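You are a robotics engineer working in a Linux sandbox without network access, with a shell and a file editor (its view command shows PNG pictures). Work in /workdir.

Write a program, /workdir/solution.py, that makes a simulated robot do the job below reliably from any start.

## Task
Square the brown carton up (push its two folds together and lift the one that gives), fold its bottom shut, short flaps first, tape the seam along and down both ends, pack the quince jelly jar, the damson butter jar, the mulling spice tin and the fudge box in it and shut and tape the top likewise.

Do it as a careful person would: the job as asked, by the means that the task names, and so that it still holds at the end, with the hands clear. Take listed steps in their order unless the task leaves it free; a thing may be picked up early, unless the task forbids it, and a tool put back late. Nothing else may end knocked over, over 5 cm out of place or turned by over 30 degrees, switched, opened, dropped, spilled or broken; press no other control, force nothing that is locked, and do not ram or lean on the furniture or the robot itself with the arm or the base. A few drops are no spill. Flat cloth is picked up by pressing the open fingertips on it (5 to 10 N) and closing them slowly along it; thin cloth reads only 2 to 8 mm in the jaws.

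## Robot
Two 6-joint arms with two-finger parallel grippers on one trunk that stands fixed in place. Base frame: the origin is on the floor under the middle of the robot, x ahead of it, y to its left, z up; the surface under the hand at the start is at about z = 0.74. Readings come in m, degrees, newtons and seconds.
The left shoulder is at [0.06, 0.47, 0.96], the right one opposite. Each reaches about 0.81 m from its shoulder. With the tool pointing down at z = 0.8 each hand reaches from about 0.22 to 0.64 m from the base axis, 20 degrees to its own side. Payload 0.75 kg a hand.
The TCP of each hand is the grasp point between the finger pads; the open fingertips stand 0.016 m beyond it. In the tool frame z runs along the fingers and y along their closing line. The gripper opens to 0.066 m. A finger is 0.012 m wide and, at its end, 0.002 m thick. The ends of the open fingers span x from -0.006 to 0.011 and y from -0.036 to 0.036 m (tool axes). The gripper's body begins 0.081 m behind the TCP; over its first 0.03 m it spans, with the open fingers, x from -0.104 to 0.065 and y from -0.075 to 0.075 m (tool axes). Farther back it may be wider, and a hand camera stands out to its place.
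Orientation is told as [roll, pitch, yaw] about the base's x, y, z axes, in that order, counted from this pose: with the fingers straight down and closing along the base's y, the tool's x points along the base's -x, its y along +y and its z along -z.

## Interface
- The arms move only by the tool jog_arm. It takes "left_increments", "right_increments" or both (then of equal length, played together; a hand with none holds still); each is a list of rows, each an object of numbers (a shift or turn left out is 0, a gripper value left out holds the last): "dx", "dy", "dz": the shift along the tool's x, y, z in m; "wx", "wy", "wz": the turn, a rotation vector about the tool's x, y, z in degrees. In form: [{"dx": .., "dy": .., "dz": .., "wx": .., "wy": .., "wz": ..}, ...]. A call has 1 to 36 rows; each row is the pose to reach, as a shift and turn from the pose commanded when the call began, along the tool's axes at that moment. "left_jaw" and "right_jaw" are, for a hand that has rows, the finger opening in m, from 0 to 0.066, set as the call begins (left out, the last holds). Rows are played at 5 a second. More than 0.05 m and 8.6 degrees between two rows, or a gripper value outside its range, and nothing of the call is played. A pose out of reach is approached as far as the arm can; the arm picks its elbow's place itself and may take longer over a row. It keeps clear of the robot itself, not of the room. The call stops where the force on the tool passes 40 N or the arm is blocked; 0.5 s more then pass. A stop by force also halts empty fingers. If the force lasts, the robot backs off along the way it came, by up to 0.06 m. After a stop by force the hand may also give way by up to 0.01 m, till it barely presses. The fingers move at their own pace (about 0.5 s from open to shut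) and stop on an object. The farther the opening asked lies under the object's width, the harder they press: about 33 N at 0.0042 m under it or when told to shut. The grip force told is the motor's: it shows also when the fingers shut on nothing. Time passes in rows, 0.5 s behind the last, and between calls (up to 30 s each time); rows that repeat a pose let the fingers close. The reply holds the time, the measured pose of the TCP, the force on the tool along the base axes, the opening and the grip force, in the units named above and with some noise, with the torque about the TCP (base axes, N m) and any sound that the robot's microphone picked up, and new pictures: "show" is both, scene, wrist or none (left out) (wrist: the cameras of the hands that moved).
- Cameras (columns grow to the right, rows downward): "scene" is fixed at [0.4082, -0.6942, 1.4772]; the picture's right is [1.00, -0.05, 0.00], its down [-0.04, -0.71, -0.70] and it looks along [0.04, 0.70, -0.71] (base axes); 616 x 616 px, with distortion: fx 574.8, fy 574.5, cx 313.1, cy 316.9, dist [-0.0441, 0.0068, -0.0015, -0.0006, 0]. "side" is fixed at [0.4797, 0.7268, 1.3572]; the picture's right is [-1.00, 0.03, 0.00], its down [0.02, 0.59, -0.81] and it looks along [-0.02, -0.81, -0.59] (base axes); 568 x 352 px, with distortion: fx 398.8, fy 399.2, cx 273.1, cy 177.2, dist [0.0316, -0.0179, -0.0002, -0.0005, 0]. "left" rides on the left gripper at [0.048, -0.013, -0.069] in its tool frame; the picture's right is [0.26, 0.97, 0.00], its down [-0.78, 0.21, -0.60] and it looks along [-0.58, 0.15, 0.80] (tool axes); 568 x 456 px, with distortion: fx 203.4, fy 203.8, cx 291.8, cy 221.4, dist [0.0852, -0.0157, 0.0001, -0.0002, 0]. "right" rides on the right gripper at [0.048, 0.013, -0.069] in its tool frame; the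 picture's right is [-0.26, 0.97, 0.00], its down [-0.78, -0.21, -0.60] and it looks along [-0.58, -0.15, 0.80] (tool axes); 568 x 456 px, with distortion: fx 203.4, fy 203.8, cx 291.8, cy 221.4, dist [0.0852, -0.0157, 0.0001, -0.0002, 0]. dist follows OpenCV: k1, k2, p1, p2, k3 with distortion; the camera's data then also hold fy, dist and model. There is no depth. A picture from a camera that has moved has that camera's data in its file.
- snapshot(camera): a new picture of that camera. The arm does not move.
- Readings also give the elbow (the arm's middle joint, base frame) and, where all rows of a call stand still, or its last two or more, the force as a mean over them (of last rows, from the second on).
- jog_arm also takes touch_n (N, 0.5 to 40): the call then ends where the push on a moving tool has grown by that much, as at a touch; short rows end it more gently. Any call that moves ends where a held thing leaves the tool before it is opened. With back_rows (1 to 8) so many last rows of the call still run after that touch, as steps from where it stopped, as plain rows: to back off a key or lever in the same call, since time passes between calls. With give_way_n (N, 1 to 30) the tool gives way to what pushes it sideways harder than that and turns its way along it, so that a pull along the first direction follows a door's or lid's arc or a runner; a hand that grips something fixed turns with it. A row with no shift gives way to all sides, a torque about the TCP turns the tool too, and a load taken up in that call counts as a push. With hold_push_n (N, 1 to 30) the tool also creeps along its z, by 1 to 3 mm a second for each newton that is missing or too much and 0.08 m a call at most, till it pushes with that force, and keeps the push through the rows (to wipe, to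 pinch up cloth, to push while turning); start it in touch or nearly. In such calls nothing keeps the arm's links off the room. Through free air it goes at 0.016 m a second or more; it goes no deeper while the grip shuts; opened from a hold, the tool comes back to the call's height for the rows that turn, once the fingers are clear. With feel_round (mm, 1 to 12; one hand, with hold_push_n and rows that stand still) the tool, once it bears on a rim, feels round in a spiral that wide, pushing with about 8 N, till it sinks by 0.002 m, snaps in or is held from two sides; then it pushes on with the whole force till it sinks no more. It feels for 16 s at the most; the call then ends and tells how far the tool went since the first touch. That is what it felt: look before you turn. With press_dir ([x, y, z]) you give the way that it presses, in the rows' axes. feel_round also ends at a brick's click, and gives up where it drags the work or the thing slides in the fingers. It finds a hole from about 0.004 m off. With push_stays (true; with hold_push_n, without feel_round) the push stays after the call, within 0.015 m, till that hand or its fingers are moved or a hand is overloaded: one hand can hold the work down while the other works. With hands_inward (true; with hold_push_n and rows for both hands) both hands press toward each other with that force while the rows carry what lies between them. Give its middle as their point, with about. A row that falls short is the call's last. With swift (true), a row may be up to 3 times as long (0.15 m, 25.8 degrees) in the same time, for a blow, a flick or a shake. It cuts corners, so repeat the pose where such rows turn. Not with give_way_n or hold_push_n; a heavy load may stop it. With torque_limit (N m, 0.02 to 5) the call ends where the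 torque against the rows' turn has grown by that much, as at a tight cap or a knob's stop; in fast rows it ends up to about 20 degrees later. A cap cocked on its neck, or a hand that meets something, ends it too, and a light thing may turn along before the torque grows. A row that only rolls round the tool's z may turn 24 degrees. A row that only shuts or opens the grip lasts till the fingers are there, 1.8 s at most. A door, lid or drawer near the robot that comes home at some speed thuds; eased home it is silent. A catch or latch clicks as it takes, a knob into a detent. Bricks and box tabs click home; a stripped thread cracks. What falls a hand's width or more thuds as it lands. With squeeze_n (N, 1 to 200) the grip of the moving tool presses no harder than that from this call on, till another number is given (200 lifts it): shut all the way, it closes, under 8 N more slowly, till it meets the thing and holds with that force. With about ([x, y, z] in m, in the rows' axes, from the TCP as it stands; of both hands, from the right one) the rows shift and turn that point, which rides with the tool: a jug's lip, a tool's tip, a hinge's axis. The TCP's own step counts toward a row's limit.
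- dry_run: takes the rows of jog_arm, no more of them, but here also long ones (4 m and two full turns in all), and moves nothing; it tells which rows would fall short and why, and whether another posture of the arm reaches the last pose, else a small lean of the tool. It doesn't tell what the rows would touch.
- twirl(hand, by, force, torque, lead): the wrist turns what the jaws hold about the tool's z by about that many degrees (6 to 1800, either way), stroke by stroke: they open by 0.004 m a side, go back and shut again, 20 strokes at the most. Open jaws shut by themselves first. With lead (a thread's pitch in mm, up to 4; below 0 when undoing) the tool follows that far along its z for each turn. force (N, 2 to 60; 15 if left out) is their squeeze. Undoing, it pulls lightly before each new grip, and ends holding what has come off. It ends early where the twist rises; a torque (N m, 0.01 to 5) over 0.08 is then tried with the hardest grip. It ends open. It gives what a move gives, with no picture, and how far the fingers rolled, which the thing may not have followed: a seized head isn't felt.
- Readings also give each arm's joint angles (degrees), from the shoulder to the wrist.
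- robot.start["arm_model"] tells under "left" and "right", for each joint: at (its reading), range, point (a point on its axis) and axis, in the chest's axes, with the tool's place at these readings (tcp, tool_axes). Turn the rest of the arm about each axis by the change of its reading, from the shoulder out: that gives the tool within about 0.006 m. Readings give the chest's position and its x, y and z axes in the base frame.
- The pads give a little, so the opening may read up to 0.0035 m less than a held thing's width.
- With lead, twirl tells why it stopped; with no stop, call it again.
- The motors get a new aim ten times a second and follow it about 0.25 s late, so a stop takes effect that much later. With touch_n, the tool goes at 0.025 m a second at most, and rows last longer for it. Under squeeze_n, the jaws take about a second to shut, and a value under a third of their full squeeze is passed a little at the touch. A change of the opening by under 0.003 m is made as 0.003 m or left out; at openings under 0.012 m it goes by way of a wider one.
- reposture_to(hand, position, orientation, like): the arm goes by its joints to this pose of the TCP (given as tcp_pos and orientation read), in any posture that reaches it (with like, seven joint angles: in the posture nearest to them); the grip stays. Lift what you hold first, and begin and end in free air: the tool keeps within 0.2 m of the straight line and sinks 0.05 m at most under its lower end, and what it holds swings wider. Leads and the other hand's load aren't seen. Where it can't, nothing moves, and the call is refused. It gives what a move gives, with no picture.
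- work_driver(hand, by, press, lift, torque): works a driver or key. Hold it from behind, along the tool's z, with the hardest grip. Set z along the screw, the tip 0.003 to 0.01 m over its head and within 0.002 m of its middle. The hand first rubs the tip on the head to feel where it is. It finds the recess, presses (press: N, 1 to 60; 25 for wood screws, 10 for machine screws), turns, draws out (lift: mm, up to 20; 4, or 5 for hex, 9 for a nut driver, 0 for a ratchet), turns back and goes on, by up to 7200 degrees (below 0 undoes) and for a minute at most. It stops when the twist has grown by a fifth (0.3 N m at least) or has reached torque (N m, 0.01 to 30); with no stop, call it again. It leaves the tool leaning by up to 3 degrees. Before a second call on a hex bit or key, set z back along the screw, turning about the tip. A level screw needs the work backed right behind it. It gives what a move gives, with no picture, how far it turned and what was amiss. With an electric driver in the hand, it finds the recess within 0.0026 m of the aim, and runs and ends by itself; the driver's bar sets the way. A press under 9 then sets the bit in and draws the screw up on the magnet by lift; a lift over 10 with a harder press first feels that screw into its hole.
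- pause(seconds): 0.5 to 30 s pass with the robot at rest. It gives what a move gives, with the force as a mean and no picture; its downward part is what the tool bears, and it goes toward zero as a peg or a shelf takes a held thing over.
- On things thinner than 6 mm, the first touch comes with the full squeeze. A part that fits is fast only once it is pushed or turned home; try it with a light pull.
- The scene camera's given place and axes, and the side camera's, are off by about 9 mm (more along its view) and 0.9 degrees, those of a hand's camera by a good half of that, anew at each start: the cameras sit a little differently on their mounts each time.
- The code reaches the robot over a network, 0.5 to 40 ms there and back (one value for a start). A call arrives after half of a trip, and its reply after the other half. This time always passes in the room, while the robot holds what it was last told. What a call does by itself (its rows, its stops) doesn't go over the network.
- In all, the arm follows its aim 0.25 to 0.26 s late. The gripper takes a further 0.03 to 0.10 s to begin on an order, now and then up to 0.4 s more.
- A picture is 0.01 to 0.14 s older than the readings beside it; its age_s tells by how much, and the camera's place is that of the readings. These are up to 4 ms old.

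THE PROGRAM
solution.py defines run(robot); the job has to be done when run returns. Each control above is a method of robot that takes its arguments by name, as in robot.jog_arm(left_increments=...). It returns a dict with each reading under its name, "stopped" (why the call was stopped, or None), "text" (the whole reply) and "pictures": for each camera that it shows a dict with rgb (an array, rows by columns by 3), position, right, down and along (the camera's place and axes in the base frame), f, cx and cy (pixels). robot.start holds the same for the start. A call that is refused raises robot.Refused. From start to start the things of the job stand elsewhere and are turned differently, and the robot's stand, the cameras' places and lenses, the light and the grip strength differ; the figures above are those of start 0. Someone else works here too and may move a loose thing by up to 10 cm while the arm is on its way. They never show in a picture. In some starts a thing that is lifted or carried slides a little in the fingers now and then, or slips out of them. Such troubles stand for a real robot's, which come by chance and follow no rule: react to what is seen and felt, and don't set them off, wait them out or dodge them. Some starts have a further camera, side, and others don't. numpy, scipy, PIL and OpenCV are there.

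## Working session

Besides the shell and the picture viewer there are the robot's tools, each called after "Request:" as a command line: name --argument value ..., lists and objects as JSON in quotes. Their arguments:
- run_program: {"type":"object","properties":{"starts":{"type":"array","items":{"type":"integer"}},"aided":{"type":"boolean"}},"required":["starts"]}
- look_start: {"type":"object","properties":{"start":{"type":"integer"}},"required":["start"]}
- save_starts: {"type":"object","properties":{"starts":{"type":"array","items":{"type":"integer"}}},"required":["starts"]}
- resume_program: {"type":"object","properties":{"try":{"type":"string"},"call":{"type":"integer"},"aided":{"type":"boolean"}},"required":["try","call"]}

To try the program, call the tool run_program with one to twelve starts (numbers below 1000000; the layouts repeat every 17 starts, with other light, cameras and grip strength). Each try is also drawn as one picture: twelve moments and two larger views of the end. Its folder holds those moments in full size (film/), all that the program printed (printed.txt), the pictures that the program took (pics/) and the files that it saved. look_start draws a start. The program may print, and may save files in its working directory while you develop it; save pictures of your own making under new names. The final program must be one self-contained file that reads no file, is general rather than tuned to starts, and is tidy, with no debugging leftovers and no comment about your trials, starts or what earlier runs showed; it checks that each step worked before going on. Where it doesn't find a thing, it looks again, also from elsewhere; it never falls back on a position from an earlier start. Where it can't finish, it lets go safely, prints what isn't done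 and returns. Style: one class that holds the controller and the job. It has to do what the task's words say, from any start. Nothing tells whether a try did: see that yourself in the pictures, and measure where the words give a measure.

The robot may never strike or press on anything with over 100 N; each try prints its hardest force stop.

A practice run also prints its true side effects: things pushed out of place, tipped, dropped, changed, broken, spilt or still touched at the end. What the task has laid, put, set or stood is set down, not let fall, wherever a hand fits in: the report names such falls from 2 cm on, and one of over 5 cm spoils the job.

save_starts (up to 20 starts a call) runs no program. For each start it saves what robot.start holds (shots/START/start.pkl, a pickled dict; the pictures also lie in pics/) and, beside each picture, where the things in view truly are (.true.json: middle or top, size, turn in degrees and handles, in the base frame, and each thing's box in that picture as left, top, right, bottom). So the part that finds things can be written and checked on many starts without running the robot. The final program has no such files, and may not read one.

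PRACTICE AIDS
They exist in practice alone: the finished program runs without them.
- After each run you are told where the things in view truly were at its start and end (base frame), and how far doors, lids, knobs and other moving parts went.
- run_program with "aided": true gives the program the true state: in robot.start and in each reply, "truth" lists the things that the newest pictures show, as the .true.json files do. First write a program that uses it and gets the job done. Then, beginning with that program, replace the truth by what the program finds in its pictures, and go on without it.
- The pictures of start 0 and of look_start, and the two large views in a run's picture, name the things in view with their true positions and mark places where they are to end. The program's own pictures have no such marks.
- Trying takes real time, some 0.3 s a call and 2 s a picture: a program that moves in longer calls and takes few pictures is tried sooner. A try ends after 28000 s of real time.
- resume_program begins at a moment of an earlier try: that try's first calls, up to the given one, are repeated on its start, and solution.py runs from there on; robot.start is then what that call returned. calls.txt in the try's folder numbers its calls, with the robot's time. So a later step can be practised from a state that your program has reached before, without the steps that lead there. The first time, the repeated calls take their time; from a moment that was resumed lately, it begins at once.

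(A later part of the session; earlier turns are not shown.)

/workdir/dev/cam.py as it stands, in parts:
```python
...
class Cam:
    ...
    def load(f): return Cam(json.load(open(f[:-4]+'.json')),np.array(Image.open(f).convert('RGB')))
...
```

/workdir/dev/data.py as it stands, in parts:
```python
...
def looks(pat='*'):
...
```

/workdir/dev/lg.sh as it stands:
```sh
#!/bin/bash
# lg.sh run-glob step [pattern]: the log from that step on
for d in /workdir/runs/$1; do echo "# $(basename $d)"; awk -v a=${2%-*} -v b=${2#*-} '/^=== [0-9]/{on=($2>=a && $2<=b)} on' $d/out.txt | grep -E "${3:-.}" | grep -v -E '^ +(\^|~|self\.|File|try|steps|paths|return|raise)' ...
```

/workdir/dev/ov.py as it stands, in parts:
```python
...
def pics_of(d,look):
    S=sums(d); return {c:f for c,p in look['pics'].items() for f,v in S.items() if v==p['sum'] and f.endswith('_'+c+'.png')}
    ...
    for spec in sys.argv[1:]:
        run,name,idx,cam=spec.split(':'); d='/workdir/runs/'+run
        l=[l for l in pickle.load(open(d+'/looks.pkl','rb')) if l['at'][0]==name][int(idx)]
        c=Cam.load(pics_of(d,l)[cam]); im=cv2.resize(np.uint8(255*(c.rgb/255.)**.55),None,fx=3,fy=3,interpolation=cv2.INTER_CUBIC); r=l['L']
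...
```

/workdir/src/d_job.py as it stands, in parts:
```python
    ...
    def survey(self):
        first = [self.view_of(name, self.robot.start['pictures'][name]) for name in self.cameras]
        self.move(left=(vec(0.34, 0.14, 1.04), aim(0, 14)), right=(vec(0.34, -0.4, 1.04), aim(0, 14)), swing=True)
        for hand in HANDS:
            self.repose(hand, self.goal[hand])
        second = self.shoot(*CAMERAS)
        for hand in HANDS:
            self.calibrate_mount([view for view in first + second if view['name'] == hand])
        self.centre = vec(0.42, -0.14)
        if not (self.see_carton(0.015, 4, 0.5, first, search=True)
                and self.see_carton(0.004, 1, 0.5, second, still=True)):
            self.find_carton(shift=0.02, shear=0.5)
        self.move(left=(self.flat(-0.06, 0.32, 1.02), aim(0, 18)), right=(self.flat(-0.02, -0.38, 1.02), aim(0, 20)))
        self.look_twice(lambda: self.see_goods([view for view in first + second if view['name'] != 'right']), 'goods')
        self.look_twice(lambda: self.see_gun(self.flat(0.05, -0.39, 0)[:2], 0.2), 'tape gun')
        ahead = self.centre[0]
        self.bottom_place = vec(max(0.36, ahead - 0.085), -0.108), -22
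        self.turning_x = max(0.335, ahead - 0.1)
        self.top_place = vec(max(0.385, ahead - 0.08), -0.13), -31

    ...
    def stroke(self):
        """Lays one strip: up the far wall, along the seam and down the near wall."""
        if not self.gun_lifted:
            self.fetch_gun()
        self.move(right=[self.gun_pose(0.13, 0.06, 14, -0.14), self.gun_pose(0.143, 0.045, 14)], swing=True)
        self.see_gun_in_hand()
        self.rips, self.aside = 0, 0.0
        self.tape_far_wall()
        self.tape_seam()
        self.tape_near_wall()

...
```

View /tmp/m.png

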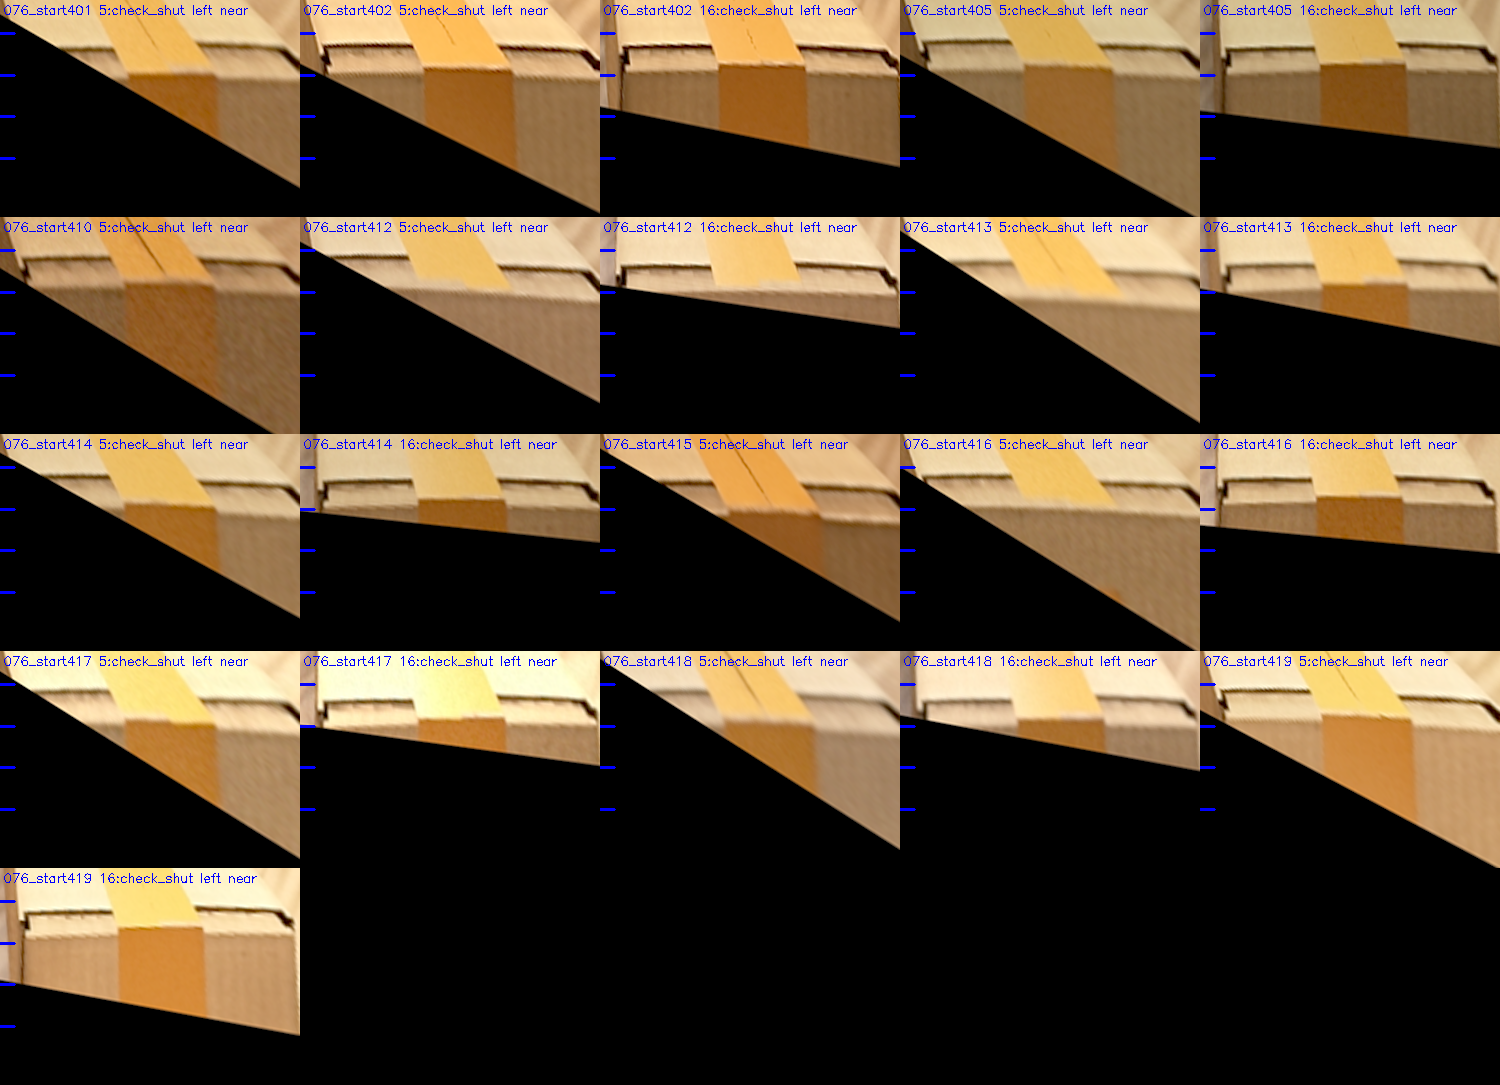

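```bash
cd /workdir/dev; for s in 412 416; do W=200 ./lg.sh "076_start$s" 5 "near_wall|cut_tape|seat|tape_seam" | sed -E 's/ A-?[0-9]+ t90 sk-?[0-9]+ F90 L90 N90 R[0-9]+//' | tail -19; done; grep -h -B1 "roll_down_near" ../runs/076_*/out.txt | grep seat | cut -c1-120
```

```text
# 076_start412
 seat#18 [2. 0. -4. 1. -0. -0.] roller[139 -4 43]/[4 -2 -1] l14 k1
[160] tape_seam:1493(368,-120,866) A-21 t90 sk0 L90 N90 R90 |r e=[0 -2 20] F=[9 4 7] w=22 HEARD rip,rip roller[54 2 14]/[3 6 1] l12 k2
 seat#19 [1. 0. -3. 0. 1. 1.] roller[54 2 14]/[-1 -1 1] l12 k2
[165] tape_seam:1499(368,-120,866) A-21 t90 sk0 L90 N90 R90 |r e=[3 -2 24] F=[7 8 10] w=22 HEARD rip,rip,rip roller[-88 4 14]/[-3 10 1] l15 k1
[166] tape_seam:1502(368,-120,866) A-21 t90 sk0 L90 N90 R90 |r e=[2 -4 24] F=[2 1 9] w=22 roller[-101 5 14]/[-3 9 2] l17 k0
[167] tape_seam:1502(368,-120,866) A-21 t90 sk0 L90 N90 R90 |r e=[0 -2 22] F=[1 2 6] w=22 roller[-111 6 13]/[-5 10 1] l17 k-1
[168] tape_seam:1502(368,-120,866) A-21 t90 sk0 L90 N90 R90 |r e=[-1 -2 5] F=[0 -7 -4] w=22 roller[-126 -4 -3]/[-2 11 0] l15 k1
[169] tape_near_wall:1523(368,-120,866) A-21 t90 sk0 L90 N90 R90 |r e=[1 1 0] F=[5 -14 -6] w=22 roller[-137 -3 3]/[-2 11 0] l61 k1
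 seat#20 [0. 0. -3. -0. 6. 0.] roller[-137 -3 3]/[-4 -4 0] l61 k1
[171] press_near_wall:1533(368,-120,866) A-21 t90 sk0 L90 N90 R90 |r e=[0 1 2] F=[-2 2 2] w=22 roller[-132 14 -8]/[-4 -6 -1] l65 k5
[172] press_near_wall:1534(368,-120,866) A-21 t90 sk0 L90 N90 R90 |r e=[-5 2 1] F=[-10 16 -8] w=23 roller[-126 12 -23]/[3 -2 11] l60 k4
[173] press_near_wall:1537(368,-120,866) A-21 t90 sk0 L90 N90 R90 |r e=[-5 3 3] F=[-5 3 2] w=23 roller[-126 12 -35]/[4 -1 12] l60 k3
[174] press_near_wall:1537(368,-120,866) A-21 t90 sk0 L90 N90 R90 |r e=[-4 2 2] F=[-8 17 -8] w=24 roller[-126 7 -43]/[11 3 18] l57 k2
[175] press_near_wall:1537(368,-120,866) A-21 t90 sk0 L90 N90 R90 |r e=[-7 3 2] F=[-10 16 -8] w=24 roller[-125 5 -47]/[13 7 23] l56 k-1
[176] press_near_wall:1537(368,-120,866) A-21 t90 sk0 L90 N90 R90 |r e=[-9 3 3] F=[-11 17 -7] w=24 HEARD snap,rip roller[-124 5 -49]/[15 8 24] l55 k-1
 seat#21 [1. 0. -5. -0. 12. 11.] roller[-124 5 -49]/[-2 -6 2] l55 k-1
[178] roll_down_near_wall:1546(368,-120,866) A-21 t90 sk0 L90 N90 R90 |r e=[-8 3 3] F=[-12 16 -7] w=24 roller[-124 5 -49]/[-2 -6 2] l55 k-1
[179] cut_tape:1554(368,-120,866) A-21 t90 sk0 L90 N90 R90 |r e=[-5 1 3] F=[-6 17 -7] w=25 HEARD snap roller[-127 12 -54]/[3 -3 6] l44 k5
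# 076_start416
 seat#18 [-2. 0. 1. 1. 2. -1.] roller[141 -4 43]/[1 3 -1] l13 k1
[163] tape_seam:1493(387,-128,866) |r e=[0 -3 18] F=[12 6 9] w=22 HEARD rip,rip roller[67 -6 15]/[-9 12 -1] l14 k2
 seat#19 [-1. 0. 1. 0. 4. -5.] roller[65 -7 15]/[2 2 -1] l14 k2
[168] tape_seam:1499(387,-128,866) |r e=[3 -3 21] F=[8 7 11] w=22 HEARD rip,rip,rip roller[-98 6 14]/[7 12 -2] l11 k-2
[169] tape_seam:1502(387,-128,866) |r e=[1 -4 15] F=[3 2 1] w=22 roller[-118 0 8]/[8 16 -2] l12 k0
[170] tape_near_wall:1523(387,-128,866) |r e=[1 0 -1] F=[3 -3 0] w=22 roller[-150 -9 -8]/[11 16 9] l56 k-1
 seat#20 [0. 0. -2. 2. 10. -1.] roller[-150 -9 -8]/[6 -1 3] l56 k-1
[172] press_near_wall:1533(387,-128,866) |r e=[1 1 -1] F=[0 1 2] w=22 roller[-140 6 -15]/[5 1 4] l62 k6
[173] press_near_wall:1534(387,-128,866) |r e=[-2 1 3] F=[-8 13 -7] w=22 roller[-125 6 -16]/[7 3 7] l60 k5
[174] press_near_wall:1537(387,-128,866) |r e=[-2 1 0] F=[-3 0 2] w=22 roller[-125 5 -31]/[8 4 7] l60 k5
[175] press_near_wall:1537(387,-128,866) |r e=[-3 2 2] F=[-7 13 -7] w=22 roller[-124 1 -34]/[11 9 10] l58 k2
[176] press_near_wall:1537(387,-128,866) |r e=[-4 2 4] F=[-8 14 -8] w=22 roller[-123 -4 -36]/[14 14 13] l57 k1
[177] press_near_wall:1537(387,-128,866) |r e=[-4 2 3] F=[-9 14 -8] w=23 roller[-124 -6 -45]/[21 17 21] l54 k-2
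[178] press_near_wall:1537(387,-128,866) |r e=[-6 2 3] F=[-9 13 -7] w=23 HEARD snap,rip roller[-124 -5 -48]/[24 17 23] l53 k-2
 seat#21 [-2. 1. -0. -0. 16. 9.] roller[-124 -5 -48]/[2 0 1] l53 k-2
[180] roll_down_near_wall:1546(387,-128,866) |r e=[-6 2 3] F=[-10 14 -8] w=23 roller[-124 -5 -48]/[2 -1 1] l52 k-2
[181] cut_tape:1554(387,-128,866) |r e=[-4 2 3] F=[-6 15 -7] w=23 roller[-123 1 -50]/[3 10 2] l43 k0
[182] cut_tape:1554(387,-128,866) |r e=[-5 1 2] F=[-6 4 -12] w=23 HEARD snap roller[-127 -1 -51]/[5 10 2] l36 k-1
   seat#21 [ 8.  1.  0. -1. 11.  4.]  roller[-125   -5  -46]/[ 9 15  5] l55 k1
   seat#21 [ 4.  0. -2.  0.  5.  1.]  roller[-121   -5  -29]/[ 7 10  1] l59 k0
   seat#64 [ 7.  1.  0. -1.  3.  3.]  roller[-120    5  -37]/[5 4 1] l57 k0
   seat#21 [ 5.  0.  1. -1. 15.  8.]  roller[-129    5  -44]/[  6 -11   0] l54 k-1
   seat#65 [ 2.  0.  3. -1. 14.  7.]  roller[-130   -6  -46]/[8 4 2] l53 k0
   seat#23 [19.  0. -5. -1. -5.  2.]  roller[-122   11  -38]/[7 3 6] l58 k4
   seat#21 [ 1.  0. -5. -0. 12. 11.]  roller[-124    5  -49]/[-2 -6  2] l55 k-1
   seat#65 [ 5.  1. -2. -1.  4. 11.]  roller[-124    6  -53]/[-2 12  2] l53 k0
   seat#21 [ 4.  0. -2. -1. 13. 11.]  roller[-130    3  -51]/[8 7 2] l53 k-1
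   seat#65 [ 4.  1. -1. -0.  8. 10.]  roller[-128    0  -45]/[ 5 13  1] l55 k1
   seat#21 [ 4.  0.  1. -2. 14.  4.]  roller[-125   -1  -40]/[ 2 -2  3] l56 k0
   seat#66 [-1.  1.  0.  1.  9.  4.]  roller[-125    0  -34]/[ 0 -3  2] l59 k0
   seat#21 [ 9.  0. -1. -1.  6.  9.]  roller[-122    2  -46]/[-1 -1  3] l55 k-2
   seat#21 [-2.  1. -0. -0. 16.  9.]  roller[-124   -5  -48]/[2 0 1] l53 k-2
   seat#68 [ 1.  0.  2. -0. 12.  6.]  roller[-125   -7  -42]/[6 9 3] l55 k-3
   seat#21 [ 4. -0. -3. -1.  4.  5.]  roller[-122   19  -38]/[-6 -5  0] l59 k5
   seat#70 [ 8.  0. -6. -0.  3.  3.]  roller[-125   13  -33]/[-1 -3  2] l61 k5
   seat#21 [ 5. -1.  1. -0. 17.  7.]  roller[-121   -6  -46]/[ 3 10  3] l55 k-1
   seat#68 [ 4.  0.  4. -0. 10.  5.]  roller[-121    8  -40]/[0 4 3] l57 k5
   seat#21 [ 6.  1.  0. -1. 14.  4.]  roller[-126   13  -41]/[ 7 -4  5] l55 k6
   seat#64 [-1. -0.  1.  1. 12.  4.]  roller[-121    2  -31]/[ 1 -5  1] l59 k0
```

```bash
cd /workdir/dev; W=200 ./lg.sh "076_start415" 16 "far_wall|see#|seat|RETRY" | sed -E 's/ t90 sk-?[0-9]+ F90 L90 N90 R[0-9]+//; s/tape_far_wall//' | head -64
```

```text
# 076_start415
 seat#62 [1. 0. -1. -0. -1. -0.] roller[144 2 38]/[-5 2 2] l14 k-2
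[420] :1478(393,-122,793) A-33 |r e=[-1 0 -4] F=[-14 -8 -11] w=22 roller[146 5 40]/[-3 1 2] l14 k-1
[421] :1480(393,-122,793) A-33 |r e=[-2 1 -1] F=[2 1 2] w=22 roller[144 5 -58]/[-4 1 2] l14 k-1
[422] :1481(393,-122,793) A-33 |r e=[1 -3 -3] F=[-12 -8 -6] w=22 HEARD rip roller[129 4 -59]/[-5 0 1] l11 k-2
[423] :1483(393,-122,793) A-33 |r e=[5 -7 -1] F=[-10 -8 -7] w=23 roller[131 3 -60]/[-26 0 4] l13 k0
[424] :1483(393,-122,793) A-33 |r e=[6 -7 3] F=[4 -3 -14] w=23 HEARD snap,rip roller[130 3 -46]/[-25 0 4] l13 k1
[425] :1483(393,-122,792) A-33 |r e=[6 -5 6] F=[16 4 -6] w=23 roller[131 8 -33]/[-26 -1 3] l16 k-2
[426] :1483(393,-122,792) A-33 |r e=[6 -5 5] F=[12 2 -10] w=23 roller[130 8 -22]/[-26 -1 2] l17 k-1
[427] :1483(393,-122,792) A-33 |r e=[6 -5 5] F=[12 2 -8] w=23 HEARD rip roller[128 7 -11]/[-24 -1 1] l19 k-1
[428] :1486(393,-122,792) A-33 |r e=[1 0 -1] F=[-15 -8 -8] w=22 roller[150 6 -20]/[-7 1 3] l15 k0
[429] :1480(393,-122,792) A-33 |r e=[0 0 -1] F=[2 1 3] w=22 HEARD snap roller[148 15 -60]/[-6 -9 3] l15 k-1
[430] :1481(393,-122,792) A-33 |r e=[1 -2 -2] F=[-13 -8 -6] w=22 roller[129 15 -61]/[-5 -10 4] l11 k-2
[431] :1483(393,-122,792) A-33 |r e=[5 -7 0] F=[-10 -7 -6] w=23 HEARD rip roller[129 12 -61]/[-25 -10 5] l12 k0
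[432] :1483(393,-122,792) A-33 |r e=[5 -7 3] F=[3 -3 -13] w=23 roller[130 12 -48]/[-26 -9 5] l13 k0
[433] :1483(393,-122,792) A-33 |r e=[7 -6 4] F=[12 2 -8] w=23 roller[130 14 -36]/[-26 -9 4] l15 k1
[434] :1483(393,-122,792) A-33 |r e=[6 -5 6] F=[17 5 -4] w=23 roller[129 18 -23]/[-26 -11 4] l17 k0
[435] :1483(393,-122,792) A-33 |r e=[6 -5 6] F=[15 4 -5] w=23 roller[129 18 -12]/[-25 -11 3] l19 k-1
[436] :1486(393,-122,792) A-33 |r e=[-1 0 -2] F=[-14 -7 -7] w=22 roller[150 14 -23]/[-9 -10 6] l15 k-2
[437] :1480(393,-122,792) A-33 |r e=[-1 1 5] F=[16 10 -4] w=22 roller[150 -5 -56]/[-7 12 6] l15 k-1
[438] :1481(393,-122,792) A-33 |r e=[0 -3 5] F=[-5 -3 -9] w=22 roller[129 -7 -56]/[-6 12 7] l11 k1
[439] :1483(393,-122,792) A-33 |r e=[5 -6 0] F=[-7 -7 -3] w=23 roller[129 -7 -63]/[-26 10 7] l12 k-1
[440] :1483(393,-122,792) A-33 |r e=[4 -7 2] F=[3 -2 -14] w=23 HEARD snap,rip roller[130 -8 -51]/[-27 11 8] l13 k1
[441] :1483(393,-122,792) A-33 |r e=[4 -6 3] F=[8 0 -11] w=23 roller[129 -7 -39]/[-27 12 7] l15 k0
[442] :1483(393,-122,792) A-33 |r e=[5 -5 4] F=[13 3 -6] w=23 HEARD rip roller[129 -6 -27]/[-27 11 6] l17 k1
[443] :1483(393,-122,792) A-33 |r e=[5 -5 3] F=[11 1 -9] w=23 roller[130 -6 -17]/[-28 12 5] l19 k2
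[444] :1486(392,-122,792) A-33 |r e=[-1 1 -3] F=[-13 -7 -9] w=22 roller[146 -1 -26]/[-6 8 9] l14 k-2
 RETRY the tape did not take on the far wall
 see#63 ag[25 62 6 -21] 2.7s [391 -121] A-33 sk-1 fl[91 91 91 91] ERR[-2 1 0 0][1 1 1 2]
 seat#64 [9. -1. -1. -0. -1. 0.] roller[149 -11 33]/[-6 9 1] l15 k-3
[453] :1478(392,-122,792) A-33 |r e=[0 -2 -4] F=[-14 -8 -12] w=22 roller[149 3 40]/[-5 0 1] l15 k-1
[454] :1480(392,-122,792) A-33 |r e=[-1 1 -1] F=[2 1 3] w=22 roller[149 9 -57]/[-7 -1 1] l15 k-2
[455] :1481(392,-122,792) A-33 |r e=[1 -2 -2] F=[-12 -7 -7] w=22 roller[130 4 -58]/[-7 1 1] l11 k1
[456] :1483(392,-122,792) A-33 |r e=[5 -6 -1] F=[-12 -8 -7] w=23 HEARD rip roller[127 7 -59]/[-23 -3 3] l11 k1
[457] :1483(392,-122,792) A-33 |r e=[5 -6 2] F=[4 -3 -14] w=23 HEARD snap,rip roller[129 10 -47]/[-25 -6 3] l13 k-1
[458] :1483(392,-122,792) A-33 |r e=[5 -6 2] F=[9 0 -8] w=23 HEARD rip roller[130 10 -36]/[-27 -6 2] l15 k-1
[459] :1483(392,-122,792) A-33 |r e=[5 -6 5] F=[14 2 -6] w=23 roller[130 10 -21]/[-26 -5 1] l17 k0
[460] :1483(392,-122,792) A-33 |r e=[5 -6 3] F=[8 0 -12] w=23 roller[128 10 -12]/[-25 -5 1] l19 k0
[461] :1486(392,-122,792) A-33 |r e=[-1 0 -4] F=[-14 -7 -7] w=22 roller[148 12 -22]/[-6 -7 4] l15 k0
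[462] :1480(392,-122,792) A-33 |r e=[0 -1 -2] F=[2 0 2] w=22 HEARD snap roller[148 21 -61]/[-6 -16 4] l14 k0
[463] :1481(392,-122,792) A-33 |r e=[0 -2 -3] F=[-13 -8 -7] w=22 roller[129 21 -61]/[-7 -18 4] l11 k0
[464] :1483(392,-122,792) A-33 |r e=[5 -6 -1] F=[-11 -8 -6] w=23 roller[129 23 -62]/[-26 -20 6] l11 k0
[465] :1483(392,-122,792) A-33 |r e=[4 -7 1] F=[4 -2 -13] w=23 roller[128 23 -51]/[-26 -20 6] l12 k0
[466] :1483(392,-122,792) A-33 |r e=[5 -6 3] F=[13 2 -6] w=23 roller[128 24 -37]/[-26 -19 5] l14 k1
[467] :1483(392,-122,792) A-33 |r e=[5 -6 2] F=[10 0 -8] w=23 roller[129 24 -27]/[-28 -20 4] l17 k1
[468] :1483(392,-122,792) A-33 |r e=[4 -5 3] F=[9 2 -10] w=23 roller[129 24 -15]/[-27 -19 3] l19 k0
[469] :1486(392,-122,792) A-33 |r e=[-1 -1 -4] F=[-14 -7 -7] w=22 roller[149 28 -25]/[-7 -24 7] l15 k0
[470] :1480(392,-122,792) A-33 |r e=[-1 1 3] F=[16 9 -4] w=22 roller[148 13 -57]/[-7 -6 5] l15 k-1
[471] :1481(392,-122,792) A-33 |r e=[0 -1 5] F=[-9 -5 -8] w=22 roller[129 12 -57]/[-7 -5 6] l11 k0
[472] :1483(392,-122,792) A-33 |r e=[5 -6 -1] F=[-10 -7 -6] w=23 HEARD rip roller[129 11 -64]/[-25 -9 8] l11 k-1
[473] :1483(392,-122,792) A-33 |r e=[5 -8 2] F=[3 -2 -14] w=23 HEARD snap,rip roller[130 9 -50]/[-27 -8 7] l13 k1
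[474] :1483(392,-122,792) A-33 |r e=[5 -7 5] F=[14 1 -6] w=23 HEARD rip roller[129 14 -37]/[-26 -9 7] l14 k1
[475] :1483(392,-122,792) A-33 |r e=[6 -6 5] F=[14 2 -5] w=23 roller[129 15 -26]/[-26 -9 6] l16 k0
[476] :1483(392,-122,792) A-33 |r e=[5 -6 5] F=[8 0 -9] w=23 roller[129 15 -15]/[-27 -9 5] l19 k0
[477] :1486(392,-122,792) A-33 |r e=[-2 -1 -2] F=[-14 -7 -6] w=22 HEARD snap roller[149 12 -25]/[-8 -8 8] l15 k1
 RETRY the tape did not take on the far wall
 see#65 ag[27 57 7 -25] 2.7s [390 -120] A-33 sk0 fl[91 91 91 91] ERR[-3 1 0 0][1 1 1 2]
 seat#66 [25. -0. -0. 0. -6. 0.] roller[150 5 27]/[-2 12 -1] l14 k-1
[486] :1478(392,-122,792) A-33 |r e=[0 0 -2] F=[-14 -9 -12] w=22 roller[143 4 44]/[-1 3 -1] l14 k0
[487] :1480(392,-122,792) A-33 |r e=[-1 2 -1] F=[2 2 3] w=22 roller[141 5 -54]/[-1 3 -1] l14 k0
[488] :1481(392,-122,792) A-33 |r e=[2 -4 -2] F=[-12 -8 -8] w=22 roller[130 -2 -55]/[-4 5 -2] l11 k1
[489] :1483(392,-122,792) A-33 |r e=[5 -7 -1] F=[-11 -9 -7] w=23 HEARD rip roller[129 1 -57]/[-25 1 0] l11 k0
[490] :1483(392,-122,792) A-33 |r e=[5 -8 1] F=[4 -2 -13] w=23 roller[131 0 -44]/[-27 2 0] l13 k0
[491] :1483(392,-122,792) A-33 |r e=[5 -8 2] F=[9 -1 -10] w=23 HEARD snap,rip roller[131 0 -31]/[-26 2 -1] l14 k0
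```

```bash
cd /workdir/dev; W=220 ./lg.sh "076_start410" 11 | head -40;  W=220 ./lg.sh "076_start401" 11 | head -30
```

```text
# 076_start410
=== 11 pack the quince jar call=340 W=795
[341] shift_sideways:1659(374,-39,792) A0 t89 sk0 F0 L-50 N0 R-56 |r e=[-1 -1 3] F=[3 1 5] w=66
[342] shift_sideways:1661(376,-80,792) A0 t89 sk0 F0 L-50 N0 R-56 |r e=[-1 2 -1] F=[11 11 -4] w=66
[343] shift_sideways:1662(376,-80,792) A0 t89 sk0 F0 L-50 N0 R-56 |r e=[0 0 -1] F=[12 3 -2] w=66
 see#44 ag[47 -6 58 60] 0.5s [374 -82] A0 sk-1 fl[0 -50 -2 -59] ERR[-3 -1 0 0][0 0 -2 -3] fud[65 -13 19]t1
[348] pick:1674(376,-80,792) A0 t89 sk0 F0 L-50 N0 R-56 |l e=[-3 0 -1] F=[-18 12 -4] w=66
 refine#45 qui[484 155]ERR[-3 3] 1.90
[352] pick:1676(376,-80,792) A0 t89 sk0 F0 L-50 N0 R-56 |l e=[1 -1 1] F=[2 -2 5] w=66
 refine#46 qui[483 154]ERR[-4 2] 1.67
[356] pick:1678(376,-80,792) A0 t89 sk0 F0 L-50 N0 R-56 |l e=[2 0 1] F=[3 -3 5] w=66
[357] pick:1679(376,-80,792) A0 t89 sk0 F0 L-50 N0 R-56 |l e=[1 0 -1] F=[4 -4 8] w=45 qui[488 152 784]t2
[358] pick:1680(376,-80,792) A0 t89 sk0 F0 L-50 N0 R-56 |l e=[0 2 -9] F=[0 -1 -10] w=45 qui[487 153 904]t3
[359] shift_sideways:1659(376,-80,792) A0 t89 sk0 F0 L-50 N0 R-56 |r e=[0 1 1] F=[-8 -4 6] w=66 qui[488 153 906]t3
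[360] shift_sideways:1661(376,-35,796) A0 t91 sk0 F0 L-50 N0 R-56 |r e=[0 0 0] F=[-7 -6 7] w=66 spi[374 -71 770]t3 qui[488 153 907]t3
[361] shift_sideways:1662(376,-37,792) A0 t89 sk0 F0 L-50 N0 R-56 |r e=[2 1 -4] F=[2 0 -8] w=66 qui[489 153 908]t3
 see#47 ag[51 -2 11 65] 0.5s [373 -39] A0 sk0 fl[-1 -48 -2 -59] ERR[-3 -2 0 0][-1 1 -2 -3] fud[66 -13 19]t1
[366] place:1704(372,-46,792) A4 t87 sk0 F0 L-34 N0 R-56 |l e=[4 4 -10] F=[15 -14 0] w=45 fud[435 -57 768]t3 spi[372 -81 770]t2 qui[381 100 941]t9
 see#48 ag[43 -1 -2 49] 0.6s [370 -47] A3 sk-1 fl[0 -48 -1 -61] ERR[-2 -1 -1 -1][0 -14 -1 -5] fud[64 -13 20]t3 spi[0 -34 22]t2
[371] place:1707(384,-186,792) A13 t89 sk0 F0 L-50 N0 R-56 |l e=[1 2 -2] F=[-4 9 1] w=45 qui[367 -18 834]t4
[372] place:1708(384,-186,792) A13 t89 sk0 F0 L-50 N0 R-56 |l e=[1 2 -1] F=[-13 22 -1] w=45 qui[368 -17 788]t2
[373] place:1712(384,-186,792) A13 t89 sk0 F0 L-50 N0 R-56 |l e=[1 0 -1] F=[-12 19 0] w=64
[374] place:1713(384,-186,792) A13 t89 sk0 F0 L-50 N0 R-56 |l e=[2 -1 -3] F=[13 -18 1] w=64
 packed#49 quince jar True
[376] place:1716(384,-186,792) A13 t89 sk0 F0 L-50 N0 R-56 |l e=[2 -1 -1] F=[13 -15 3] w=64
 see#50 LOST ag[0 0 0 0] 4.1s [370 -47] A3 sk-1 fl[0 -48 -1 -61] ERR[-14 139 -10 -1][0 3 -1 -5] BAD qui[-2 30 28]t0
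[381] look_twice:840(384,-186,792) A13 t89 sk0 F0 L-50 N0 R-56 |l e=[1 1 -2] F=[1 0 -8] w=64 |r e=[2 -2 -2] F=[4 2 -5] w=66
 see#51 LOST ag[0 0 0 0] 4.0s [370 -47] A3 sk-1 fl[0 -48 -1 -61] ERR[-14 139 -10 -1][0 3 -1 -5] BAD qui[-2 30 28]t0
[386] look_twice:843(384,-186,792) A13 t89 sk0 F0 L-50 N0 R-56 |l e=[-1 0 3] F=[1 -2 6] w=64 |r e=[-2 -1 1] F=[2 0 6] w=66
 RETRY the carton is not to be seen
[387] back_off:995(384,-186,792) A13 t89 sk0 F0 L-50 N0 R-56 |l e=[-1 0 2] F=[2 -2 1] w=64
[388] back_off:997(384,-186,792) A13 t89 sk0 F0 L-50 N0 R-56 |l e=[-1 0 -6] F=[0 1 -8] w=64
# 076_start401
=== 11 pack the quince jar call=305 W=691
[306] pick:1674(344,-62,792) A0 t89 sk0 F0 L-52 N0 R-55 |l e=[0 2 1] F=[-12 8 -3] w=66
 refine#42 qui[418 192]ERR[-3 9] 1.83
[310] pick:1676(344,-62,792) A0 t89 sk0 F0 L-52 N0 R-55 |l e=[0 2 1] F=[2 -1 5] w=66
 refine#43 qui[416 192]ERR[-5 9] 1.75
[314] pick:1678(344,-62,792) A0 t89 sk0 F0 L-52 N0 R-55 |l e=[1 1 2] F=[2 -1 5] w=66
[315] pick:1679(344,-62,792) A0 t89 sk0 F0 L-52 N0 R-55 |l e=[1 1 1] F=[-6 6 4] w=44
[316] pick:1680(344,-62,792) A0 t89 sk0 F0 L-52 N0 R-55 |l e=[0 1 -6] F=[1 0 -9] w=44 qui[420 183 904]t2
[317] place:1704(344,-62,792) A0 t89 sk0 F0 L-52 N0 R-55 |l e=[1 1 -4] F=[-3 4 -6] w=44 qui[346 72 943]t10
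 see#44 ag[28 35 26 53] 0.5s [344 -57] A1 sk1 fl[0 -53 2 -57] ERR[0 5 1 0][0 -1 2 -2] fud[67 -23 18]t1
[323] place:1707(341,-67,793) A3 t90 sk1 F0 L-52 N0 R-54 |r e=[2 0 5] F=[-10 -4 -2] w=66 qui[352 -35 770]t90
[323] place:1707(341,-67,793) A3 t90 sk1 F0 L-52 N0 R-54 |l e=[0 0 0] F=[-2 4 0] w=0 qui[352 -35 770]t90
 RETRY the quince jar slipped out of the fingers
[324] back_off:995(341,-67,793) A3 t90 sk1 F0 L-52 N0 R-54 |l e=[1 -1 1] F=[3 -4 -6] w=66 qui[352 -35 770]t90
[325] back_off:997(341,-67,793) A3 t90 sk1 F0 L-52 N0 R-54 |l e=[0 -1 9] F=[0 -1 -6] w=66 qui[352 -35 770]t90
[327] pick:1674(341,-67,793) A3 t90 sk1 F0 L-52 N0 R-54 |l e=[3 2 5] F=[5 -3 1] w=66 qui[352 -35 770]t90
 refine#45 qui[290 60]ERR[-62 95] 0.27
[331] look_twice:840(341,-67,793) A3 t90 sk1 F0 L-52 N0 R-54 |l e=[0 1 -3] F=[0 0 -6] w=66 |r e=[2 -1 2] F=[0 0 -9] w=66 qui[352 -35 770]t90
 refine#46 qui[296 60]ERR[-56 95] 0.23
[335] look_twice:843(341,-67,793) A3 t90 sk1 F0 L-52 N0 R-54 |l e=[-1 1 2] F=[2 -2 5] w=66 |r e=[0 1 5] F=[0 0 6] w=66 qui[352 -35 770]t90
 RETRY the quince jar is not to be seen
[336] back_off:995(341,-67,793) A3 t90 sk1 F0 L-52 N0 R-54 |l e=[0 1 1] F=[1 -1 5] w=66 qui[352 -35 770]t90
[337] back_off:997(341,-67,793) A3 t90 sk1 F0 L-52 N0 R-54 |l e=[0 0 -2] F=[2 -1 -7] w=66 qui[352 -35 770]t90
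[338] pick:1674(341,-67,793) A3 t90 sk1 F0 L-52 N0 R-54 |l e=[1 0 2] F=[2 -2 6] w=66 qui[352 -35 770]t90
 refine#47 qui[406 -15]ERR[54 20] 0.63
[342] look_twice:840(341,-67,793) A3 t90 sk1 F0 L-52 N0 R-54 |l e=[0 0 -1] F=[1 0 -8] w=66 |r e=[1 0 2] F=[1 0 -8] w=66 qui[352 -35 770]t90
 refine#48 qui[301 61]ERR[-51 96] 0.22
[346] look_twice:843(341,-67,793) A3 t90 sk1 F0 L-52 N0 R-54 |l e=[-1 2 3] F=[1 -1 5] w=66 |r e=[-2 1 7] F=[1 1 6] w=66 qui[352 -35 770]t90
 RETRY the quince jar is not to be seen
```

```bash
cd /workdir/runs; python3 - <<'EOF'
import pickle
L=pickle.load(open('076_start401/log.pkl','rb'))
for l in L:
    if l['n'] in (315,316,317,322,323):
        t=l['L']['text']; print(l['n'], l['control'], t[:700].replace('\n',' | ')); print('   STOP',l['L'].get('stopped'))
EOF
grep -h "slipped" -B3 07[0-6]_*/out.txt | cut -c1-200 | grep -v "^--" | grep -E "STOP|slipped" | head -20
```

```text
315 jog_arm time: 388.5 | left_tcp_pos: [0.4194, 0.183, 0.8234] | left_orientation: [0.1, -6.5, -76.3] | left_wrist_force: [-6.3, 5.6, 4.0] | left_mean force: [-3.36, 2.98, 4.66] | left_ft_torque: [-0.18, -0.41, 0.01] | left_grip_width: 0.0445 | left_grasp_force: 33.0 | left_joint angles: [36.8, 28.8, 0.0, 96.3, 5.3, 50.0, -42.7] | left_elbow: [0.2169, 0.352, 1.1939] | right_tcp_pos: [0.3325, -0.2476, 0.9699] | right_orientation: [-2.8, -40.4, 97.5] | right_wrist_force: [2.7, 0.9, -2.6] | right_mean force: [3.07, 1.3, -2.04] | right_ft_torque: [0.03, -0.03, -0.01] | right_grip_width: 0.066 | right_grasp_force: 0.0 | right_joint angles: [18.4, -5.5, 0.0, 123.9, 46.7, 59.2, -102.1] | right_elbow: [0.0889, -0.4599, 1.2641] | left joints allow 
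   STOP None
316 jog_arm time: 390.0 | left_tcp_pos: [0.4169, 0.1824, 0.9438] | left_orientation: [-0.7, -6.0, -76.6] | left_wrist_force: [0.8, -0.1, -9.3] | left_ft_torque: [-0.09, -0.24, 0.02] | left_grip_width: 0.0445 | left_grasp_force: 31.9 | left_joint angles: [37.0, 19.2, 0.0, 86.5, 4.6, 70.2, -41.1] | left_elbow: [0.1842, 0.377, 1.224] | right_tcp_pos: [0.3324, -0.2476, 0.97] | right_orientation: [-2.9, -40.4, 97.5] | right_wrist_force: [2.1, 0.8, -2.7] | right_ft_torque: [-0.01, -0.02, -0.04] | right_grip_width: 0.066 | right_grasp_force: 0.0 | right_joint angles: [18.4, -5.5, 0.0, 123.9, 46.7, 59.2, -102.1] | right_elbow: [0.0889, -0.4599, 1.2641] | left joints allow a turn about the tool's z of: [130.0, -210.0] | chest position: [-0.0, -0.0
   STOP None
317 jog_arm time: 391.5 | left_tcp_pos: [0.3431, 0.0775, 0.9846] | left_orientation: [-0.9, -16.0, -87.8] | left_wrist_force: [-3.3, 4.2, -6.1] | left_ft_torque: [0.22, 0.09, -0.06] | left_grip_width: 0.0445 | left_grasp_force: 32.9 | left_joint angles: [49.9, 17.2, 0.0, 82.8, 11.2, 68.1, -41.1] | left_elbow: [0.154, 0.3588, 1.2291] | right_tcp_pos: [0.3324, -0.2476, 0.9701] | right_orientation: [-2.9, -40.4, 97.5] | right_wrist_force: [2.7, 0.0, -1.8] | right_ft_torque: [0.02, -0.01, -0.04] | right_grip_width: 0.066 | right_grasp_force: 0.1 | right_joint angles: [18.4, -5.5, 0.0, 123.9, 46.7, 59.2, -102.1] | right_elbow: [0.0889, -0.4599, 1.2641] | left joints allow a turn about the tool's z of: [130.0, -210.0] | chest position: [-0.0, -
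   STOP None
322 jog_arm time: 394.4 | left_tcp_pos: [0.3402, -0.0145, 0.9577] | left_orientation: [-1.0, -16.4, -88.5] | left_wrist_force: [-8.1, 12.8, -5.0] | left_ft_torque: [-0.23, -0.16, 0.0] | left_grip_width: 0.0 | left_grasp_force: 22.9 | left_joint angles: [56.6, 33.2, 0.0, 62.3, 10.0, 71.3, -34.2] | left_elbow: [0.1777, 0.291, 1.178] | right_tcp_pos: [0.3329, -0.2478, 0.97] | right_orientation: [-3.2, -40.4, 97.7] | right_wrist_force: [3.9, 0.9, 3.4] | right_ft_torque: [-0.07, 0.26, 0.25] | right_grip_width: 0.066 | right_grasp_force: 0.1 | right_joint angles: [18.4, -5.6, 0.0, 123.9, 46.7, 59.0, -102.3] | right_elbow: [0.0889, -0.4599, 1.2641] | left joints allow a turn about the tool's z of: [140.0, -210.0] | chest position: [-0.0, -0.0, 0
   STOP stopped in row 7 (left hand): the held thing left the tool; the commanded pose is now the measured one
323 jog_arm time: 395.1 | left_tcp_pos: [0.3402, -0.0145, 0.9578] | left_orientation: [-1.0, -16.4, -88.5] | left_wrist_force: [-2.2, 3.5, -0.3] | left_ft_torque: [-0.04, -0.01, -0.03] | left_grip_width: 0.0 | left_grasp_force: 23.0 | left_joint angles: [56.6, 33.2, 0.0, 62.3, 10.0, 71.3, -34.2] | left_elbow: [0.1777, 0.291, 1.178] | right_tcp_pos: [0.3351, -0.2469, 0.971] | right_orientation: [-2.8, -40.5, 96.9] | right_wrist_force: [-10.1, -4.4, -2.2] | right_ft_torque: [-0.19, -0.36, -0.16] | right_grip_width: 0.066 | right_grasp_force: 0.0 | right_joint angles: [18.4, -5.3, 0.0, 123.4, 46.8, 59.1, -101.6] | right_elbow: [0.0899, -0.4598, 1.2639] | right joints allow a turn about the tool's z of: [270.0, -70.0] | chest position: [-0.0,
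   STOP None
   RETRY the tape gun slipped out of the fingers
   RETRY the quince jar slipped out of the fingers
   RETRY the quince jar slipped out of the fingers
```

```bash
cd /workdir/runs; grep -l "slipped" */out.txt */printed.txt 2>/dev/null | tr '\n' ' '; echo; for f in $(grep -l "jar slipped\|tin slipped\|box slipped" */out.txt); do echo "## $f"; grep -B5 -A1 -m1 "slipped" $f | sed -E 's/ t=[0-9.]+//; s/  +/ /g' | cut -c1-190; done | head -90
```

```text
056_start16/out.txt 060_start111/out.txt 062_start120/out.txt 062_start130/out.txt 074_start404/out.txt 074_start405/out.txt 076_start401/out.txt 060_start111/printed.txt 062_start120/printed.txt 062_start130/printed.txt 074_start404/printed.txt 074_start405/printed.txt 076_start401/printed.txt 
## 056_start16/out.txt
 ~~~~~~~~~~~~^^^^^^^^^
 File "solution.py", line 245, in move
 self.after_stop(stop, [hand for hand in HANDS if hand not in paths])
 ~~~~~~~~~~~~~~~^^^^^^^^^^^^^^^^^^^^^^^^^^^^^^^^^^^^^^^^^^^^^^^^^^^^^
 File "solution.py", line 267, in after_stop
 raise RuntimeError(f'the {name} slipped out of the fingers')
RuntimeError: the fudge box slipped out of the fingers
## 060_start111/out.txt
 refine#30 fud[424 239]ERR[ 2 -3]-2 0.97
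[245] pick:1441 S(348,-122,792) A1 t90 sk-1 F0 L-55 N-0 R-55 |l e=[1 0 1] F=[ 3 -1 5] w=66
[246] pick:1442 S(348,-122,792) A1 t90 sk-1 F0 L-55 N-0 R-55 |l e=[-1 1 -1] F=[ 0 -1 5] w=50
[248] pick:1443 S(348,-122,792) A1 t90 sk-1 F0 L-55 N-0 R-55 |r e=[0 0 0] F=[-1 0 -8] w=66
[248] pick:1443 S(348,-122,792) A1 t90 sk-1 F0 L-55 N-0 R-55 |l e=[0 0 0] F=[-3 3 0] w=14
 RETRY the fudge box slipped out of the fingers
[249] back_off:916 S(348,-122,792) A1 t90 sk-1 F0 L-55 N-0 R-55 |l e=[0 0 0] F=[-5 4 -2] w=66
## 074_start405/out.txt
 refine#45 qui[403 209]ERR[4 4] 1.51
[342] pick:1668 S(376,-34,792) A0 t89 sk-2 F-1 L-49 N0 R-56 |l e=[1 0 1] F=[ 3 -3 6] w=66
[343] pick:1669 S(376,-34,792) A0 t89 sk-2 F-1 L-49 N0 R-56 |l e=[0 0 0] F=[-6 4 6] w=45
[345] pick:1670 S(376,-34,792) A0 t89 sk-2 F-1 L-49 N0 R-56 |r e=[0 1 5] F=[-3 -1 2] w=66
[345] pick:1670 S(376,-34,792) A0 t89 sk-2 F-1 L-49 N0 R-56 |l e=[0 0 0] F=[1 0 0] w=0
 RETRY the quince jar slipped out of the fingers
[346] back_off:994 S(376,-34,792) A0 t89 sk-2 F-1 L-49 N0 R-56 |l e=[0 0 0] F=[0 0 1] w=66
## 076_start401/out.txt
[316] pick:1680 S(344,-62,792) A0 t89 sk0 F0 L-52 N-0 R-55 |l e=[ 0 1 -6] F=[ 1 0 -9] w=44 qui[420 183 904]t2
[317] place:1704 S(344,-62,792) A0 t89 sk0 F0 L-52 N-0 R-55 |l e=[ 1 1 -4] F=[-3 4 -6] w=44 qui[346 72 943]t10
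 see#44 ag[28 35 26 53] 0.5s [344 -57] A1 sk1 fl[ 0 -53 2 -57] ERR[0 5 1 0][ 0 -1 2 -2] fud[ 67 -23 18]t1
[323] place:1707 S(341,-67,793) A3 t90 sk1 F0 L-52 N-0 R-54 |r e=[2 0 5] F=[-10 -4 -2] w=66 qui[352 -35 770]t90
[323] place:1707 S(341,-67,793) A3 t90 sk1 F0 L-52 N-0 R-54 |l e=[0 0 0] F=[-2 4 0] w=0 qui[352 -35 770]t90
 RETRY the quince jar slipped out of the fingers
[324] back_off:995 S(341,-67,793) A3 t90 sk1 F0 L-52 N-0 R-54 |l e=[ 1 -1 1] F=[ 3 -4 -6] w=66 qui[352 -35 770]t90
```

```bash
cd /workdir/dev; cat > hold.py <<'EOF'
"hold.py runs step: left camera's view of the held thing"
import sys,pickle,glob,numpy as np,cv2
from ov import pics_of
from PIL import Image
tiles=[]
for d in sorted(glob.glob('/workdir/runs/'+sys.argv[1])):
  L=pickle.load(open(d+'/looks.pkl','rb'))
  c=[l for l in L if l['step']==int(sys.argv[2]) and l['at'][0]=='place' and l['tag']=='see_carton']
  if not c: continue
  P=pics_of(d,c[0]); o=np.array(Image.open(P['left']).convert('RGB'))[60:330,130:430].copy(); o=np.uint8(255*(o/255.)**.6)
  cv2.putText(o,d[-3:]+f" w{c[0]['L']['left_grip_width']*1000:.1f}",(3,14),0,.5,(0,0,255),1); tiles.append(o)
while len(tiles)%4: tiles.append(np.zeros_like(tiles[0]))
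Image.fromarray(np.vstack([np.hstack(tiles[i:i+4]) for i in range(0,len(tiles),4)])).save('/tmp/m.png')
EOF
python3 hold.py "076_*" 11
```

```text
(no output)
```

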